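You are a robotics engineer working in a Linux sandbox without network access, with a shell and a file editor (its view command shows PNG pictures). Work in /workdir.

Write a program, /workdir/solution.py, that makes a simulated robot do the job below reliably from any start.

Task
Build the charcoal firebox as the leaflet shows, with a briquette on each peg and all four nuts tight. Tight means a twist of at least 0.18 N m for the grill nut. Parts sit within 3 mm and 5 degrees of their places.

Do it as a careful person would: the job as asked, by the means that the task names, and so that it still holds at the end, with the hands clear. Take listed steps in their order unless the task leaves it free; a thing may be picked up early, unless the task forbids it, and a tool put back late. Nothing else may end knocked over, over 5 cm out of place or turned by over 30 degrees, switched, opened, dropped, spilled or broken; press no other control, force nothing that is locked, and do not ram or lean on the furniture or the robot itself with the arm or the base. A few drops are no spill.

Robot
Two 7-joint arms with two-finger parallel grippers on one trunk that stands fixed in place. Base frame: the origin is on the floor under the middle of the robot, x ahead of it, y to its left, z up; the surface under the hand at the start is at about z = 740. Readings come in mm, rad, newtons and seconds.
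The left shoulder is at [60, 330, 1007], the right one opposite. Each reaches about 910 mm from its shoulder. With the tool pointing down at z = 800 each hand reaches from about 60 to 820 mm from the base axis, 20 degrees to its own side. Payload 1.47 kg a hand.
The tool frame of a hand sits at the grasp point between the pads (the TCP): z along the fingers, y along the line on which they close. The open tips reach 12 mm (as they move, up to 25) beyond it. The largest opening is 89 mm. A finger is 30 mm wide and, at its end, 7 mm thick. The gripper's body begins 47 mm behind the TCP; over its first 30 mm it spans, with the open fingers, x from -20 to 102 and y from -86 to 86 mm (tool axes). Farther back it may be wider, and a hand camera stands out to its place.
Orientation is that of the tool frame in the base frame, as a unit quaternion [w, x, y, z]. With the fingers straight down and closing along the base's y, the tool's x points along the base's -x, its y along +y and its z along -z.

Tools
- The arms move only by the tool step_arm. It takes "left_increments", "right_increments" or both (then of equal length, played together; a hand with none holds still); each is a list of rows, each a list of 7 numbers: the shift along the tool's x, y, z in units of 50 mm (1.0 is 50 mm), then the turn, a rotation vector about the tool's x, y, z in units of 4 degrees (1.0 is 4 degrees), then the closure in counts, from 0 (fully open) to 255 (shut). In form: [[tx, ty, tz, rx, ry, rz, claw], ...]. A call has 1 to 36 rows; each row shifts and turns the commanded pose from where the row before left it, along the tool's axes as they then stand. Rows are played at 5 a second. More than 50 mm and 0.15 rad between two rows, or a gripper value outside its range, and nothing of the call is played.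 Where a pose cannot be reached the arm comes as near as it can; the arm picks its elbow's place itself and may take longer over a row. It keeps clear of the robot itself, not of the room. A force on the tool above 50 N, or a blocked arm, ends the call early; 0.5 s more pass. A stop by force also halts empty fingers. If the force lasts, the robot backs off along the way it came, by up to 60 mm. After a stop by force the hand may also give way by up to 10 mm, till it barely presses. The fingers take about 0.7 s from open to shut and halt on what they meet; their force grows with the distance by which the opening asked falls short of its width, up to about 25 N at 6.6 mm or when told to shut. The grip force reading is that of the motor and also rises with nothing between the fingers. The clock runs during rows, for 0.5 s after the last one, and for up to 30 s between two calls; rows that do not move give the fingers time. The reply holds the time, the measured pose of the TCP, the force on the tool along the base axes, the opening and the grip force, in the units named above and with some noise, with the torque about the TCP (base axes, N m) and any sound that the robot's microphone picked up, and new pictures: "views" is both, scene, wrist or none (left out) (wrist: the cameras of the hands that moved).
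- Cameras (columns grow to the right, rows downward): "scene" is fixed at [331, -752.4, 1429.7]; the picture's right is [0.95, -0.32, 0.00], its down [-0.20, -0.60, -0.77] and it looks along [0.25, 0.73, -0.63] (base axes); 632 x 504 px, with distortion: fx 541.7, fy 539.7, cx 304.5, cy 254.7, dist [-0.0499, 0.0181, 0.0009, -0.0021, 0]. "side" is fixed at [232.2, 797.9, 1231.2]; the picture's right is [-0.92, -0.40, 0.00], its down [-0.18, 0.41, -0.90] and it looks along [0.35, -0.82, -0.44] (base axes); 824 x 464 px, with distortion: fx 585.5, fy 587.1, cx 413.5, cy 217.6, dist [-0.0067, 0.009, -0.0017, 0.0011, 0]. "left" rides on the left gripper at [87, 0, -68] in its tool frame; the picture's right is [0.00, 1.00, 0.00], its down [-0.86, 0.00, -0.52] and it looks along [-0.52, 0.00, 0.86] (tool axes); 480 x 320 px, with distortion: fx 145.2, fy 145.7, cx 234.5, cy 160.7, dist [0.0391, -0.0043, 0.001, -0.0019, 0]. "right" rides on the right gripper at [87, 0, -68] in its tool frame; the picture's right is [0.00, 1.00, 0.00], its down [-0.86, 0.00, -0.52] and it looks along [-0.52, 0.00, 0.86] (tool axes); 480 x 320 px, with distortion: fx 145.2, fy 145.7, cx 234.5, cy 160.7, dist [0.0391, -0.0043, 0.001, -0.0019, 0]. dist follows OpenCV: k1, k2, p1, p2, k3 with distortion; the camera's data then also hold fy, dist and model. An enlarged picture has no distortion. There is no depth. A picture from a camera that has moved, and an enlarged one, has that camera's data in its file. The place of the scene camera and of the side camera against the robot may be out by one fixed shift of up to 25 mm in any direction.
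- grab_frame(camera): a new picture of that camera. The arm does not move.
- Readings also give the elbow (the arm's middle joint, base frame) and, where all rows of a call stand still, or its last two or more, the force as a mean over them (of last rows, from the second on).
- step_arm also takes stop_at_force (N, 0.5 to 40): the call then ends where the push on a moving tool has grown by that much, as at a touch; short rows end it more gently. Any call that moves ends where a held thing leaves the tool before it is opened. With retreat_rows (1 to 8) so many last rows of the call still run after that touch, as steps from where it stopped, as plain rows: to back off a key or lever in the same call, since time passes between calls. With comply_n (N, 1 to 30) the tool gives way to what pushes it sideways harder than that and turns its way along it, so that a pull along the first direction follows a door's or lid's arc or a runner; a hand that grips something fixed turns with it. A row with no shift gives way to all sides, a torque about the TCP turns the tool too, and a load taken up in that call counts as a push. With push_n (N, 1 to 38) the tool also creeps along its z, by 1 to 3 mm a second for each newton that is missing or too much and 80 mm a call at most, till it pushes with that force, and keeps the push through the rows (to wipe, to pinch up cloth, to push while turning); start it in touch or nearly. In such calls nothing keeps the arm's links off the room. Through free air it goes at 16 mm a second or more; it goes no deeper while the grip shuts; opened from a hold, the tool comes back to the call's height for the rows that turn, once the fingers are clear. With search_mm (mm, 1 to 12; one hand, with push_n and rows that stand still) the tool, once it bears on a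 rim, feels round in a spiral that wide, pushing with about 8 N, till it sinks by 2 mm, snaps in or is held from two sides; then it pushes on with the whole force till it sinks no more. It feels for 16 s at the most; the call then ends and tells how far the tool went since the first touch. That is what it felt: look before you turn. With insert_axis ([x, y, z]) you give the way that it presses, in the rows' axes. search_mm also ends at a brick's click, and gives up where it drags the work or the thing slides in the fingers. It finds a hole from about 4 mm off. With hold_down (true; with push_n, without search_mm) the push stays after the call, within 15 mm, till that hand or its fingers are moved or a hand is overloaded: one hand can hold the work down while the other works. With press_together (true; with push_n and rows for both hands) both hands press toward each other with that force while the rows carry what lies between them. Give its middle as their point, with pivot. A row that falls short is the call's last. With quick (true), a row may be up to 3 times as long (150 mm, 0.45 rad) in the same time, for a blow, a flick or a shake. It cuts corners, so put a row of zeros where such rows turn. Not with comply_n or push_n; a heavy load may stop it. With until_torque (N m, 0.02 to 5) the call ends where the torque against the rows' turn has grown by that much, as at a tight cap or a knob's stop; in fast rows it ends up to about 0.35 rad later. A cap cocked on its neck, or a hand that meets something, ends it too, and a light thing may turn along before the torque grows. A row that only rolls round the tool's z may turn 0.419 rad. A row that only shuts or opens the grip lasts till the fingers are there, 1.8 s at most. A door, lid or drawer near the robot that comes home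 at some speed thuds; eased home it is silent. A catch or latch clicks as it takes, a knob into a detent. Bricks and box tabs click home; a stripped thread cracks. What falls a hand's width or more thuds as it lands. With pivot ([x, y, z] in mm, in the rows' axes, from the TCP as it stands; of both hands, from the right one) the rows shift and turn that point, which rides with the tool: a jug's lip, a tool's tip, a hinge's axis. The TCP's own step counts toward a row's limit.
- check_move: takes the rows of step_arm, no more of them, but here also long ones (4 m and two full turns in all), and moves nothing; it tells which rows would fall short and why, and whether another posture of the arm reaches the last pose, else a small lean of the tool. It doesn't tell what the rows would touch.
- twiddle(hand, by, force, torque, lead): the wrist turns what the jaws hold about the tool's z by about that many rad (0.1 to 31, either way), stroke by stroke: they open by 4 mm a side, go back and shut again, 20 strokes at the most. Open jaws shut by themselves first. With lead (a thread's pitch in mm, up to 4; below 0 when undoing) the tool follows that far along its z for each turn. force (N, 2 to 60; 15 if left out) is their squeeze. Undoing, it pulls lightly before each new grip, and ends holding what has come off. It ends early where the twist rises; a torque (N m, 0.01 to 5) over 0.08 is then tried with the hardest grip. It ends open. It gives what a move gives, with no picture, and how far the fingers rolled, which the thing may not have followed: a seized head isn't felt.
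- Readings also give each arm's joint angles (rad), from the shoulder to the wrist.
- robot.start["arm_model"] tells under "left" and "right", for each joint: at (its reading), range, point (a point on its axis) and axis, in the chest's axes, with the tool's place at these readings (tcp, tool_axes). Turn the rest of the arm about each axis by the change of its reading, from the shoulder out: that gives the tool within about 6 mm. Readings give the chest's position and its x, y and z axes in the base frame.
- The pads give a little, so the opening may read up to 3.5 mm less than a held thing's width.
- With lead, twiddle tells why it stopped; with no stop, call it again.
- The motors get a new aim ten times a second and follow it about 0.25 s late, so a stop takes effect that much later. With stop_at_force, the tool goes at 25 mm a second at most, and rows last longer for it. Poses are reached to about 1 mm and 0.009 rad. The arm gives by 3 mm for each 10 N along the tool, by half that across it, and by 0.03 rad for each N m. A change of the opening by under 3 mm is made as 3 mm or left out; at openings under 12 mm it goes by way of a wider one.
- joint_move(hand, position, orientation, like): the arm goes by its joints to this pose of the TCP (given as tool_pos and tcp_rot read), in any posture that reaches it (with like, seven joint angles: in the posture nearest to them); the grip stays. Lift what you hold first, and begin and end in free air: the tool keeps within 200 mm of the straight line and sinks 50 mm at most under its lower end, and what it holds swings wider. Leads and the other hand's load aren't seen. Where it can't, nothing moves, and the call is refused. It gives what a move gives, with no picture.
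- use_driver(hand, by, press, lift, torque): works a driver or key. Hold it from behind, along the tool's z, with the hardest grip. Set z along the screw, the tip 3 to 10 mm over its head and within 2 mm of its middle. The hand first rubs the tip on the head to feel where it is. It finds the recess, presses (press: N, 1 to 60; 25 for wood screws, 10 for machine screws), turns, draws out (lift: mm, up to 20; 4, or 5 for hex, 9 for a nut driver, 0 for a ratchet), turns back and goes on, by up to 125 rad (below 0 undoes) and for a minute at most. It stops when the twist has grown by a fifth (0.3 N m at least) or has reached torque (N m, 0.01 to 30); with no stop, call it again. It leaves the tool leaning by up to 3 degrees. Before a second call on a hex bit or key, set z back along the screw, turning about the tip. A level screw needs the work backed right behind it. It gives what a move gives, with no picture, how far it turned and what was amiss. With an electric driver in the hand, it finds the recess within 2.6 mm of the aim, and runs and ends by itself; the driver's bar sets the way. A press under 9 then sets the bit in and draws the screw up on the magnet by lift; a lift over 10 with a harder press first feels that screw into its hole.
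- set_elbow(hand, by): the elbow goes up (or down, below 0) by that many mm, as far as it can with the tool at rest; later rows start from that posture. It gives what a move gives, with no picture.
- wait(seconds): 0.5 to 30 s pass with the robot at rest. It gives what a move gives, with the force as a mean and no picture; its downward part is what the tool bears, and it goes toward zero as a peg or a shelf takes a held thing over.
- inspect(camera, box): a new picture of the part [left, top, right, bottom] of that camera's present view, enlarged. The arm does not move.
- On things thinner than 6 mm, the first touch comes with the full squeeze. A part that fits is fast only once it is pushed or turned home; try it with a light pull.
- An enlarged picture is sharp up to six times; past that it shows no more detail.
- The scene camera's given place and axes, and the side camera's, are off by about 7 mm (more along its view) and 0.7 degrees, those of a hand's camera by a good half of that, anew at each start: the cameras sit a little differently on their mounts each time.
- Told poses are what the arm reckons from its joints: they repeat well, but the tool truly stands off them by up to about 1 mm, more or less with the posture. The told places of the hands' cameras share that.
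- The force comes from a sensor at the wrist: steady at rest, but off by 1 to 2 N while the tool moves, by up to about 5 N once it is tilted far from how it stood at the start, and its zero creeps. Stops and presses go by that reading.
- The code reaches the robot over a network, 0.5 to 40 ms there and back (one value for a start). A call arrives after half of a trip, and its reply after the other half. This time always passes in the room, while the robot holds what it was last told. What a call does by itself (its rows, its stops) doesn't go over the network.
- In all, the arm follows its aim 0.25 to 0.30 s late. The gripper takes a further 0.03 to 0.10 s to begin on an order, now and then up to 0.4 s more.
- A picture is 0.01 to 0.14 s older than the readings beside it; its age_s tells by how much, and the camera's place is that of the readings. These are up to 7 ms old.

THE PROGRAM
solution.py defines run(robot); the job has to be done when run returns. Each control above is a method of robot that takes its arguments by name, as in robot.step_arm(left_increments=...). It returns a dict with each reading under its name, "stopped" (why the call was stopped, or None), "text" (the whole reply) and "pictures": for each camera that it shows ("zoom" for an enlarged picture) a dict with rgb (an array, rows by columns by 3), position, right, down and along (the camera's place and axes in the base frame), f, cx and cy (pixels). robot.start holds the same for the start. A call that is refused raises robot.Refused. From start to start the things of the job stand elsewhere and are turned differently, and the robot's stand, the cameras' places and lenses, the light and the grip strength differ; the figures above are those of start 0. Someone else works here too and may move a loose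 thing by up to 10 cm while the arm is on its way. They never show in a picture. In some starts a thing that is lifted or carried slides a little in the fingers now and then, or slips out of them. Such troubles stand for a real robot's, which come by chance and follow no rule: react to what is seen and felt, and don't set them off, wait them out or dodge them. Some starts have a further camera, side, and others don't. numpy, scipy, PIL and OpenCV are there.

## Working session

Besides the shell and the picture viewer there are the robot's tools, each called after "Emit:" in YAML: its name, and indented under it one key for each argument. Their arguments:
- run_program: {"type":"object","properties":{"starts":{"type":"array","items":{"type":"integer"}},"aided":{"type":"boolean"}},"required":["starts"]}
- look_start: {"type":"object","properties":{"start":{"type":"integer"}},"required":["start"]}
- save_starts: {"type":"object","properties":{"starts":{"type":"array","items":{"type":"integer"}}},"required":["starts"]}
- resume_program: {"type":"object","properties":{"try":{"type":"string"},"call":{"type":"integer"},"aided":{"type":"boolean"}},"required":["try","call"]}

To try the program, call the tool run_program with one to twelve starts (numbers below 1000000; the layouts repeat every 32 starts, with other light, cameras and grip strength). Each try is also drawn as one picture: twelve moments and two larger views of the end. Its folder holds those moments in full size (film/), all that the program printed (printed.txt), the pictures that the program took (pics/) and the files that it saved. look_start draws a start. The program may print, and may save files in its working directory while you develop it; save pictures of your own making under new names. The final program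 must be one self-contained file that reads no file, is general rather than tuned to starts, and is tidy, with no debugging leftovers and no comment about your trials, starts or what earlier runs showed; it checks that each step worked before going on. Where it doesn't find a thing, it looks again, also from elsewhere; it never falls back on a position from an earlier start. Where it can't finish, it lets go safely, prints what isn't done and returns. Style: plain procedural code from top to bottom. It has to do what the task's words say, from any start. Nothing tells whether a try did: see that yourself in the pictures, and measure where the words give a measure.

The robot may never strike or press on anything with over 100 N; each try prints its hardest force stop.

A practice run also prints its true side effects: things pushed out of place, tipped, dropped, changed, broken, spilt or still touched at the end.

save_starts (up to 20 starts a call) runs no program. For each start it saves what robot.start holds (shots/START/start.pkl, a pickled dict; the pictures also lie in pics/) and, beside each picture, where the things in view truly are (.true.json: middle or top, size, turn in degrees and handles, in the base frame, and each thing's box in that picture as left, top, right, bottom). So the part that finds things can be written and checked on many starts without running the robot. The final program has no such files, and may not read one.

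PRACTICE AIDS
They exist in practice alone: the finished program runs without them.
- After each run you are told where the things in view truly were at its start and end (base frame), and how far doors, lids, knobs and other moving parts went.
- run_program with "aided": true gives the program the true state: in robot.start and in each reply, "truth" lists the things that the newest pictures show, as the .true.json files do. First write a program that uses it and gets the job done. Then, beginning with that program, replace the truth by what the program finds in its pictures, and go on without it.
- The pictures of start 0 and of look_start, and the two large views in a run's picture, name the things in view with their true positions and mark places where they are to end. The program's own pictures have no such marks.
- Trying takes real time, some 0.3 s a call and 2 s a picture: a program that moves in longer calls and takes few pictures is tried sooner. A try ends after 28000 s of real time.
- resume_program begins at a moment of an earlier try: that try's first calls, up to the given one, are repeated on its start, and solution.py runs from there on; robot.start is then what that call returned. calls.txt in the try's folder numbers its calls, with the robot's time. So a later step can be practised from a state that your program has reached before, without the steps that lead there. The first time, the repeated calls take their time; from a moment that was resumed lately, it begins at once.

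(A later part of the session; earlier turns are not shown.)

```bash
cd /workdir; wc -l src/*.py dev/*.py; ls runs
```

```text
    13 src/00_head.py
    79 src/10_geometry.py
   121 src/20_shapes.py
   110 src/30_parts.py
   152 src/40_arms.py
    93 src/45_paths.py
   218 src/50_vision.py
   222 src/55_finding.py
    87 src/60_grips.py
   161 src/70_handling.py
   126 src/80_building.py
    48 src/85_survey.py
    57 dev/base0.py
    15 dev/c1.py
    31 dev/dbg.py
    84 dev/fw.py
    15 dev/g1.py
    33 dev/g2.py
    35 dev/g3.py
    39 dev/g4.py
    39 dev/g5.py
    40 dev/lib.py
    12 dev/mos.py
     7 dev/s1.py
    14 dev/s2.py
    30 dev/s3.py
     9 dev/s4.py
    16 dev/s5.py
     8 dev/show.py
    11 dev/t1.py
    34 dev/t2.py
    39 dev/t3.py
    52 dev/t4.py
    15 dev/t5.py
    22 dev/t6.py
     8 dev/t7.py
    17 dev/t8.py
  2112 total
003_start0
004_start0
005_start0
006_start0
007_start0
008_start34
008_start36
008_start39
008_start43
009_start64
009_start65
010_start68
010_start71
010_start73
010_start75
010_start77
010_start78
010_start80
010_start85
010_start86
010_start91
011_start26
012_start26
```

```bash
cd /workdir; cat src/00_head.py src/10_geometry.py src/20_shapes.py src/30_parts.py
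```

```text
"""Builds the charcoal firebox in the leaflet's order. Lengths are in mm, angles in degrees.

Every part is found by fitting a model of its edges to pictures of the hand cameras, is measured
again in the fingers just before it goes in, and is looked at once more after it is let go.
"""
import itertools
import math

import cv2
import numpy as np
from scipy.linalg import block_diag
from scipy.spatial.transform import Rotation

# ---------------------------------------------------------------- geometry

UP = np.array([0.0, 0.0, 1.0])


def vec(*v):
    return np.array(v, float)


def unit(v):
    return v / np.linalg.norm(v, axis=-1, keepdims=True)


def turn(rotvec):
    return Rotation.from_rotvec(rotvec).as_matrix()


def rotvec(R):
    return Rotation.from_matrix(R).as_rotvec()


def rot_x(deg):
    return turn(vec(math.radians(deg), 0, 0))


def rot_y(deg):
    return turn(vec(0, math.radians(deg), 0))


def rot_z(deg):
    return turn(vec(0, 0, math.radians(deg)))


def frame(p=(0, 0, 0), R=None):
    """A pose as a 4 x 4 matrix."""
    T = np.eye(4)
    T[:3, 3] = p
    if R is not None:
        T[:3, :3] = R
    return T


def inverse(T):
    return frame(-T[:3, :3].T @ T[:3, 3], T[:3, :3].T)


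def apply(T, points):
    return np.asarray(points, float) @ T[:3, :3].T + T[:3, 3]


def shifted(T, by):
    return frame(T[:3, 3] + by, T[:3, :3])


def heading(v):
    return math.degrees(math.atan2(v[1], v[0]))


def wrap(deg, period=360.0):
    return (deg + period / 2) % period - period / 2


def angle_between(a, b):
    return math.degrees(math.atan2(np.linalg.norm(np.cross(a, b)), a @ b))


def swing(a, b):
    """The shortest rotation vector that takes direction a to direction b."""
    axis = np.cross(a, b)
    size = np.linalg.norm(axis)
    return axis / size * math.atan2(size, a @ b) if size > 1e-9 else np.zeros(3)


def gap(A, B):
    """The distance (mm) and the angle (degrees) between two poses."""
    return (np.linalg.norm(A[:3, 3] - B[:3, 3]),
            math.degrees(np.linalg.norm(rotvec(A[:3, :3].T @ B[:3, :3]))))


# ---------------------------------------------------------------- shapes
# A shape is a list of edges (ends, the normals of the two faces that meet there, and whether it
# shows only as an outline) and a list of convex solids (planes and corners) that hide edges.

def rect(x0, x1, y0, y1):
    return vec([x0, y0], [x1, y0], [x1, y1], [x0, y1])


def square(half, x=0.0, y=0.0):
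    return rect(x - half, x + half, y - half, y + half)


def polygon(radius, sides=16, x=0.0, y=0.0, phase=0.0):
    a = np.radians(phase + np.arange(sides) * 360 / sides)
    return np.c_[x + radius * np.cos(a), y + radius * np.sin(a)]


def loop(outline, z, normal=UP):
    """A closed line on a flat face, such as the mouth of a hole."""
    points = np.c_[outline, np.full(len(outline), z)]
    return [(a, b, normal, normal, False) for a, b in zip(points, np.roll(points, -1, 0))], []


def stroke(a, b, normal):
    """A straight line on a flat face."""
    return [(vec(*a), vec(*b), vec(*normal), vec(*normal), False)], []


def prism(outline, z0, z1, edges="tsb", solid=True):
    """An upright convex prism; edges names those to look for: top, sides, bottom."""
    n = len(outline)
    low, high = np.c_[outline, np.full(n, z0)], np.c_[outline, np.full(n, z1)]
    out = unit(np.cross(np.roll(low, -1, 0) - low, UP))
    lines = []
    for i in range(n):
        if "t" in edges:
            lines.append((high[i], high[(i + 1) % n], UP, out[i], False))
        if "b" in edges:
            lines.append((low[i], low[(i + 1) % n], -UP, out[i], False))
        if "s" in edges:
            lines.append((low[i], high[i], out[i - 1], out[i], n > 8))
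    planes = np.r_[np.c_[out, -np.sum(out * low, 1)], [[0, 0, 1, -z1], [0, 0, -1, z0]]]
    return lines, [(planes, np.r_[low, high])] if solid else []


def placed(shape, T):
    R = T[:3, :3]
    lines = [(apply(T, a), apply(T, b), R @ m, R @ n, smooth) for a, b, m, n, smooth in shape[0]]
    return lines, placed_solids(shape[1], T)


def placed_solids(solids, T):
    back = inverse(T)
    return [(planes @ back, apply(T, corners)) for planes, corners in solids]


def plate(outline, y0, y1, edges="tsb"):
    """A prism whose outline lies in the x-z plane."""
    return placed(prism(outline, -y1, -y0, edges), frame(R=rot_x(90)))


def joined(*shapes):
    return [e for s in shapes for e in s[0]], [b for s in shapes for b in s[1]]


def fourfold(*shapes):
    return joined(*[placed(joined(*shapes), frame(R=rot_z(a))) for a in (0, 90, 180, 270)])


def twofold(*shapes):
    return joined(*shapes, placed(joined(*shapes), frame(R=rot_z(180))))


def edge_points(lines, spacing):
    """One row for each point along the edges: place, direction, both normals, outline only."""
    rows = []
    for a, b, m, n, smooth in lines:
        count = max(1, round(np.linalg.norm(b - a) / spacing))
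        rows += [np.r_[a + (b - a) * (i + 0.5) / count, unit(b - a), m, n, smooth] for i in range(count)]
    return np.array(rows).reshape(-1, 13)


def stacked(solids):
    """All planes of the solids in one array, and where those of each solid begin."""
    return (np.concatenate([planes for planes, _ in solids]),
            np.cumsum([0] + [len(planes) for planes, _ in solids[:-1]]))


def corners_of(solids):
    return np.concatenate([corners for _, corners in solids])


def cloud_of(solids, spacing):
    """Points along all edges of the solids."""
    points = []
    for _, corners in solids:
        low, high = np.split(corners, 2)
        for a, b in zip(np.r_[low, high, low], np.r_[np.roll(low, 1, 0), np.roll(high, 1, 0), high]):
            points.append(np.linspace(a, b, math.ceil(np.linalg.norm(b - a) / spacing), endpoint=False))
    return np.concatenate(points)


def distances(points, solids):
    """How far each point lies outside the nearest solid (below 0: inside)."""
    planes, starts = stacked(solids)
    return np.maximum.reduceat(points @ planes[:, :3].T + planes[:, 3], starts, 1).min(1)


def hidden(points, eye, solids):
    """Which points lie behind one of the solids, seen from the eye."""
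    if not solids or not len(points):
        return np.zeros(len(points), bool)
    planes, starts = stacked(solids)
    start = points @ planes[:, :3].T + planes[:, 3] + 0.15
    slope = planes[:, :3] @ eye + planes[:, 3] + 0.15 - start
    cross = -start / np.where(np.abs(slope) < 1e-9, 1e-9, slope)
    enter = np.maximum.reduceat(np.where(slope < -1e-9, cross, 0), starts, 1).clip(0)
    leave = np.minimum.reduceat(np.where(slope < -1e-9, 1, cross), starts, 1).clip(None, 1)
    return (enter < leave).any(1)


# ---------------------------------------------------------------- the parts
# Each part's own frame has z up as it is built in, its origin under its middle, its front to -y.

TABLE = 740.0
HALF_TURN = [frame(R=rot_z(a)) for a in (0, 180)]
QUARTER_TURNS = [frame(R=rot_z(a)) for a in (0, 90, 180, 270)]
SIXTH_TURNS = [frame(R=rot_z(a)) @ over for over in (frame(), frame((0, 0, 40), rot_y(180)))
               for a in range(0, 360, 60)]
ANY_TURN = [frame(R=rot_z(a)) for a in range(0, 360, 15)]


def kind(*shapes, colour=None, alike=(frame(),), spacing=2.0):
    lines, solids = joined(*shapes)
    corners = corners_of(solids)
    middle = (corners.min(0) + corners.max(0)) / 2
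    return {"edges": edge_points(lines, spacing), "solids": solids, "corners": corners, "middle": middle,
            "cloud": cloud_of(solids, 2 * spacing),
            "radius": np.linalg.norm(corners - middle, axis=1).max(), "colour": colour, "alike": alike}


def chamfered(half, height, cut):
    return vec([cut - half, 0], [half - cut, 0], [half, cut], [half, height], [-half, height], [-half, cut])


def round_bar(y):
    return placed(prism(polygon(2.6, 12), -57, 57, "s"), frame((0, y, 2.5), rot_y(90)))


def vent(x, z):
    return placed(joined(loop(polygon(4.2, 12, x, z), 1), loop(polygon(4.2, 12, x, z), -1, -UP)),
                  frame(R=rot_x(90)))


def rail(side):
    return joined(prism(rect(*sorted((27.8 * side, 36 * side)), -6, -4), 2, 48, "ts"),
                  prism(rect(*sorted((32.7 * side, 36 * side)), -4, -1), 2, 48, "t"))


SHEET = plate(chamfered(55.5, 88, 1.5), -1, 1)
POST_SLOTS = (-55, 7, 69, 131)
PANEL_SLOTS = (-10.5, 37.5, 85.5, 133.5)
PEG_ROWS = [(-58.5, 27)] + [(y, 50.5) for y in PANEL_SLOTS]
KINDS = {
    "hearth": kind(prism(square(75), 17.5, 26), prism(square(75), 0, 17.5, ""),
                   loop(square(49.6), 26), loop(square(49.6), 30), loop(square(47.3), 30),
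                   fourfold(prism(rect(47.3, 49.6, -49.6, 49.6), 26, 30, ""), loop(square(7, 60, 60), 26)),
                   colour="dark", alike=QUARTER_TURNS, spacing=3.0),
    "ash pan": kind(prism(square(45), 0, 16, solid=False), loop(square(43), 16), loop(square(43), 2),
                    prism(square(45), 0, 2, ""), fourfold(prism(rect(43, 45, -45, 45), 0, 16, "")),
                    colour="light", alike=QUARTER_TURNS, spacing=3.0),
    "grate": kind(prism(square(45), 7, 11), loop(polygon(4.8, 12), 11),
                  fourfold(prism(polygon(4, 10, 25, 25), 11, 37, "s"), prism(square(3, 39, 39), 0, 7, ""),
                           loop(polygon(3.8, 10, 16, 0), 11), loop(polygon(3.8, 10, 30, 0), 11)),
                  colour="dark", alike=QUARTER_TURNS, spacing=2.5),
    "briquette": kind(prism(polygon(19, 6, phase=90), 0, 40), loop(polygon(5.7, 6, phase=90), 40),
                      loop(polygon(5.7, 6, phase=90), 0, -UP), colour="dark", alike=SIXTH_TURNS),
    "post": kind(prism(square(9), 14, 104, "sb"), prism(square(5), 0, 14, "sb"),
                 prism(polygon(3, 10), 104, 120, "s"), loop(polygon(2, 8), 120),
                 fourfold(loop(rect(3.35, 9, 3.35, 9), 104), stroke((9, 1.5, 14), (9, 1.5, 100), (1, 0, 0)),
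                          stroke((9, -1.5, 14), (9, -1.5, 100), (1, 0, 0))),
                 colour="steel", alike=QUARTER_TURNS, spacing=2.5),
    "side panel": kind(SHEET, colour="light", alike=HALF_TURN, spacing=2.5),
    "front panel": kind(SHEET, rail(-1), rail(1), prism(rect(-36, 36, -6, -1), 2, 6),
                        *[vent(x, z) for x in (-18, -6, 6, 18) for z in (18, 30)], colour="red", spacing=2.5),
    "slide": kind(plate(chamfered(32, 50, 2), -1, 1), prism(rect(-7, 7, -17, -1), 36, 50), colour="yellow"),
    "grill": kind(fourfold(prism(polygon(11.2, 16, 60, 60), 0, 4.4, "tb"), loop(polygon(5, 12, 60, 60), 4.4),
                           prism(rect(57.1, 62.9, -49, 49), 0, 4.4, "tb")),
                  *[round_bar(y) for y in (-38, -19, 0, 19, 38)], colour="light", alike=HALF_TURN, spacing=4.0),
    "nut": kind(prism(polygon(12.8, 16), 4, 12), prism(polygon(8.2, 12), 0, 4, "sb"), loop(polygon(3.6, 10), 12),
                loop(polygon(4.2, 10), 0, -UP), colour="steel", alike=ANY_TURN, spacing=1.7),
    "rack": kind(prism(rect(-135, 135, -150, 150), 0, 8, "t"),
                 *[prism(square(14, 105, y), 8, 24, "t") for y in POST_SLOTS],
                 *[prism(rect(-45 + x - 3.5, -45 + x + 3.5, y + side - 3.7, y + side + 3.7), 8, 23.5, "t")
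                   for y, half in PEG_ROWS for x in (-half, half) for side in (-5.2, 5.2)], spacing=4.0),
    "board": kind(prism(rect(-145, 145, -150, 150), 0, 8, "t"),
                  *[prism(rect(x - 5, x + 5, -20, 140), 8, 20, "t") for x in (-88, -22)], spacing=4.0),
}

CORNERS = [(60, 60), (-60, 60), (60, -60), (-60, -60)]
STEPS = ([("ash pan", frame((0, 0, 26))), ("grate", frame((0, 0, 35)))]
         + [("briquette", frame((x * 25 / 60, y * 25 / 60, 46))) for x, y in CORNERS]
         + [("post", frame((x, y, 12))) for x, y in CORNERS]
         + [("side panel", frame(R=rot_z(a)) @ frame((0, -60, 26))) for a in (180, 90, 270)]
         + [("front panel", frame((0, -60, 26))), ("slide", frame((0, -62.5, 32))), ("grill", frame((0, 0, 116)))]
         + [("nut", frame((x, y, 120.4))) for x, y in CORNERS])

THINGS = []    # all that is known to stand on the table


def thing(name, pose):
    return {"name": name, "pose": pose, **KINDS[name]}


def centre(part):
    return apply(part["pose"], part["middle"])


def solids_of(parts):
    return [solid for part in parts for solid in placed_solids(part["solids"], part["pose"])]


def without(parts, *left_out):
    return [part for part in parts if not any(part is other for other in left_out)]


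def nearest_alike(part, pose, T):
    """Of the poses in which the part looks as it does at pose, the one nearest to T."""
    return min((pose @ S for S in part["alike"]), key=lambda P: gap(P, T)[1])
```

```bash
cd /workdir; cat src/40_arms.py src/45_paths.py
```

```text
# ---------------------------------------------------------------- arms

HANDS = ("left", "right")
OTHER = {"left": "right", "right": "left"}
DOWN = np.diag([-1.0, 1.0, -1.0])
WRIST_BACK, WRIST_OFFSET, ARM_LENGTH = 247.0, 76.0, 648.8
FULL_OPENING = 88.8

PALM = joined(plate(vec([-39, -160], [39, -160], [25, -47], [-25, -47]), -52, 52, ""),
              prism(rect(-58, -30, -16, 16), -121, -81, ""), prism(polygon(50, 8), -300, -160, ""),
              plate(vec([30, -126], [42, -126], [113, -86], [100, -64], [72, -77]), -16, 16, ""))

LINK = {}      # the robot and its shoulders
READING = {}   # the newest readings
CLAW = {}      # the closure last asked of each hand
HELD = {}      # the part in each hand; its "grip" is its pose in the tool's frame


class Trouble(Exception):
    """A step did not go as it should."""


class Lost(Trouble):
    """A part is not where it was taken to be."""


def command(name, **arguments):
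    reply = getattr(LINK["robot"], name)(**arguments)
    READING.update({key: value for key, value in reply.items() if key != "pictures"})
    for hand, part in HELD.items():
        part["pose"] = tool(hand) @ part["grip"]
    return reply


def tool(hand):
    w, x, y, z = READING[hand + "_tcp_rot"]
    return frame(READING[hand + "_tool_pos"], Rotation.from_quat([x, y, z, w]).as_matrix())


def opening(hand):
    return READING[hand + "_gripper_width"]


def force(hand):
    return vec(*READING[hand + "_wrist_force"])


def downward(yaw):
    """The tool pointing down; at yaw 0 its camera is on the robot's side."""
    return rot_z(yaw) @ DOWN


def tip_reach(width):
    """How far the fingertips stand beyond the TCP at this opening."""
    return math.sqrt(55 ** 2 - (width / 2 - 9) ** 2) - 30


def gripper(width):
    """The hand at this opening as solids in the tool's frame, the four of the fingers first."""
    half, tip = width / 2, tip_reach(width)
    knuckle = 50 + 0.8 * half
    pad = plate(vec([-16, tip - 38], [16, tip - 38], [16, tip - 2], [14, tip], [-14, tip], [-16, tip - 2]),
                half, half + 7, "")
    link = vec([half, tip - 38], [0.6 * half, -55], [0.6 * half, -82], [knuckle, -82],
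               [knuckle, tip - 56 - 0.4 * half], [half + 16, tip - 39])
    return joined(twofold(pad, prism(rect(-9, 9, half + 1, half + 13), tip - 45, tip - 10, "")),
                  twofold(placed(plate(link, -15, 15, ""), frame(R=rot_z(90)))), PALM)[1]


def screen(width):
    """What of the hand may hide things in a picture, with a little to spare."""
    return [(planes - (0, 0, 0, 0.6), corners) for planes, corners in gripper(width)[:-1]]


def wrist(hand, T):
    return T[:3, 3] - WRIST_BACK * T[:3, 2] - LINK[hand]


def spare_reach(hand, T):
    """How much farther the arm could stretch at this pose."""
    w = wrist(hand, T)
    along = w @ T[:3, 2]
    return ARM_LENGTH - math.hypot(along, math.sqrt(max(w @ w - along ** 2, 0)) - WRIST_OFFSET)


def within_reach(hand, T, spare=4.0):
    """The pose, drawn toward the shoulder as far as the arm needs."""
    for _ in range(4):
        short = spare - spare_reach(hand, T)
        if short > 0:
            T = shifted(T, -short * unit(wrist(hand, T) * [1, 1, 0]))
    return T


def lean_and_roll(hand, T):
    """The tool's lean from the vertical, and the last joint's angle counted from its stop."""
    lean = swing(-UP, T[:3, 2])
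    yaw = heading((turn(-lean) @ T[:3, :3] @ DOWN)[:, 0])
    return lean, (yaw - heading(wrist(hand, T))) % 360


def can_reach(hand, T, spare=6.0):
    return spare_reach(hand, T) >= spare and 25 < lean_and_roll(hand, T)[1] < 335


def line(hand, A, B, step=45.0):
    """Poses along a straight line, turning the way that keeps the last joint off its stop."""
    (lean_a, roll_a), (lean_b, roll_b) = lean_and_roll(hand, A), lean_and_roll(hand, B)
    if gap(tool(hand), A)[1] < 5:
        joint = 180 + math.degrees(READING[hand + "_joint angles"][6]) * (1 if hand == "left" else -1)
        roll_a = joint + wrap(roll_a - joint)
    yaw_a, yaw_b = roll_a + heading(wrist(hand, A)), roll_b + heading(wrist(hand, B))
    if gap(A, B)[1] < 15:
        yaw_b = yaw_a + wrap(yaw_b - yaw_a)
    angle = math.hypot(yaw_b - yaw_a, math.degrees(np.linalg.norm(lean_b - lean_a)))
    count = max(1, math.ceil(gap(A, B)[0] / step), math.ceil(angle / 7.8))
    return [within_reach(hand, frame(A[:3, 3] + s * (B[:3, 3] - A[:3, 3]),
                                     turn(lean_a + s * (lean_b - lean_a))
                                     @ downward(yaw_a + s * (yaw_b - yaw_a))), 2.0)
            for s in np.arange(1, count + 1) / count]


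def rows_along(start, poses, claw):
    rows = []
    for T in poses:
        distance, angle = gap(start, T)
        parts = max(1, math.ceil(distance / 49), math.ceil(angle / 8.5))
        shift, twist = (T[:3, 3] - start[:3, 3]) / parts, rotvec(start[:3, :3].T @ T[:3, :3]) / parts
        for k in range(parts):
            R = start[:3, :3] @ turn(k * twist)
            rows.append([*map(float, R.T @ shift / 50), *map(float, np.degrees(twist) / 4), claw])
        start = T
    return rows


def still(hand, count=1):
    return [[0.0] * 6 + [CLAW[hand]] for _ in range(count)]


def play(paths, **options):
    """Takes one hand or both through lists of poses; returns why that was stopped, or None."""
    rows = {hand: rows_along(tool(hand), poses, CLAW[hand]) for hand, poses in paths.items()}
    length = max(len(r) for r in rows.values())
    rows = {hand: r + still(hand, length - len(r)) for hand, r in rows.items()}
    for first in range(0, length, 36):
        reply = command("step_arm", **{h + "_increments": r[first:first + 36] for h, r in rows.items()},
                        **options)
        if reply["stopped"]:
            return reply["stopped"]
    return None


# ---------------------------------------------------------------- free paths

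AMPLE = 30.0


def surroundings(parts):
    """The parts, made ready for clearance()."""
    return [(centre(part), part["radius"], apply(part["pose"], part["cloud"]), solids_of([part])) for part in parts]


def clearance(T, moving, around):
    """The least gap between the solids that ride with pose T and the table or the things around."""
    corners, back = apply(T, corners_of(moving)), inverse(T)
    low, high = corners.min(0) - AMPLE, corners.max(0) + AMPLE
    least = min(AMPLE, corners[:, 2].min() - TABLE)
    for middle, radius, cloud, solids in around:
        if np.linalg.norm(middle - middle.clip(low, high)) < radius:
            cloud = cloud[((cloud > low) & (cloud < high)).all(1)]
            least = min(least, distances(corners, solids).min(), distances(apply(back, cloud), moving).min(initial=AMPLE))
    return least


def hand_as_thing(T, width, spare=0.0):
    solids = [(planes - (0, 0, 0, spare), corners) for planes, corners in gripper(width)]
    return {"name": "hand", "pose": T, **kind(([], solids), spacing=8.0)}


def obstacles(hand):
    """All that this hand has to keep clear of on its way."""
    other = OTHER[hand]
    return without(THINGS, HELD.get(hand)) + [hand_as_thing(tool(other), opening(other), 15.0)]


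def riding(hand):
    """The hand and what it holds, as solids in the tool's frame."""
    load = placed_solids(HELD[hand]["solids"], HELD[hand]["grip"]) if hand in HELD else []
    return gripper(opening(hand)) + load


def route(hand, goal):
    """Poses from here to the goal that touch nothing: straight if that is free, else over the top."""
    start, moving, around = tool(hand), riding(hand), surroundings(obstacles(hand))
    needed = min(15.0, clearance(start, moving, around) - 1, clearance(goal, moving, around) - 1)
    for height in (0, 830, 870, 910, 950, 990, 1030, 1080):
        ends = [within_reach(hand, shifted(T, UP * max(0, height - T[2, 3]))) for T in (start, goal)]
        legs = [leg for leg in zip([start] + ends, ends + [goal]) if max(gap(*leg)) > 0.01]
        wanted = [needed if i in (0, len(legs) - 1) and height else max(needed, 12.0) for i in range(len(legs))]
        if all(clearance(T, moving, around) >= least for leg, least in zip(legs, wanted)
               for T in line(hand, *leg, 20.0)):
            return [T for leg in legs for T in line(hand, *leg)] or [goal]
    raise Trouble(f"the {hand} hand has no free way")


def travel(goals):
    """Takes one hand or both to their goals through free air."""
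    stopped = play({hand: route(hand, goal) + [goal] for hand, goal in goals.items()})
    if stopped:
        raise Trouble(f"a hand was stopped on its way: {stopped}")
    for hand, goal in goals.items():
        if max(gap(tool(hand), goal)) > 3:
            play({hand: line(hand, tool(hand), goal, 20.0) + [goal]})
        if max(gap(tool(hand), goal)) > 6:
            raise Trouble(f"the {hand} hand fell short of its goal")


def direction(azimuth, slant):
    return rot_z(azimuth) @ rot_y(slant) @ UP


def viewpoint(hand, target, wanted, distance, facing=None, avoid=(), seen_through=()):
    """A free pose from which the hand's camera sees the target from near the wanted direction."""
    sight = rot_y(-16) @ UP
    facing = tool(hand) if facing is None else facing
    parts = obstacles(hand) + list(avoid)
    moving, around = riding(hand), surroundings(parts)
    blockers = solids_of([p for p in without(parts, *seen_through)
                          if np.linalg.norm(centre(p) - target) > p["radius"] or p["name"] == "hand"])
    ways = [wanted] + [direction(a, s) for s in (15, 30, 45, 58) for a in range(0, 360, 20)]
    choices = []
    for way, yaw, farther in itertools.product(ways, range(0, 360, 30), (1, 1.3)):
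        R = turn(swing(downward(yaw) @ sight, -way)) @ downward(yaw)
        T = frame(target + way * distance * farther - R @ CAMERA[:3, 3], R)
        lean = angle_between(R[:, 2], -UP)
        if lean < 50:
            choices.append((angle_between(way, wanted) + 0.15 * gap(T, facing)[1] + 0.2 * lean + 30 * farther, T))
    for _, T in sorted(choices, key=lambda choice: choice[0]):
        if can_reach(hand, T, 15) and np.hypot(*wrist(hand, T)[:2]) > 200 \
                and not hidden(target[None], apply(T, CAMERA[:3, 3]), blockers)[0] \
                and clearance(T, moving, around) >= 25:
            return T
    raise Trouble(f"the {hand} hand finds no place to look from")
```

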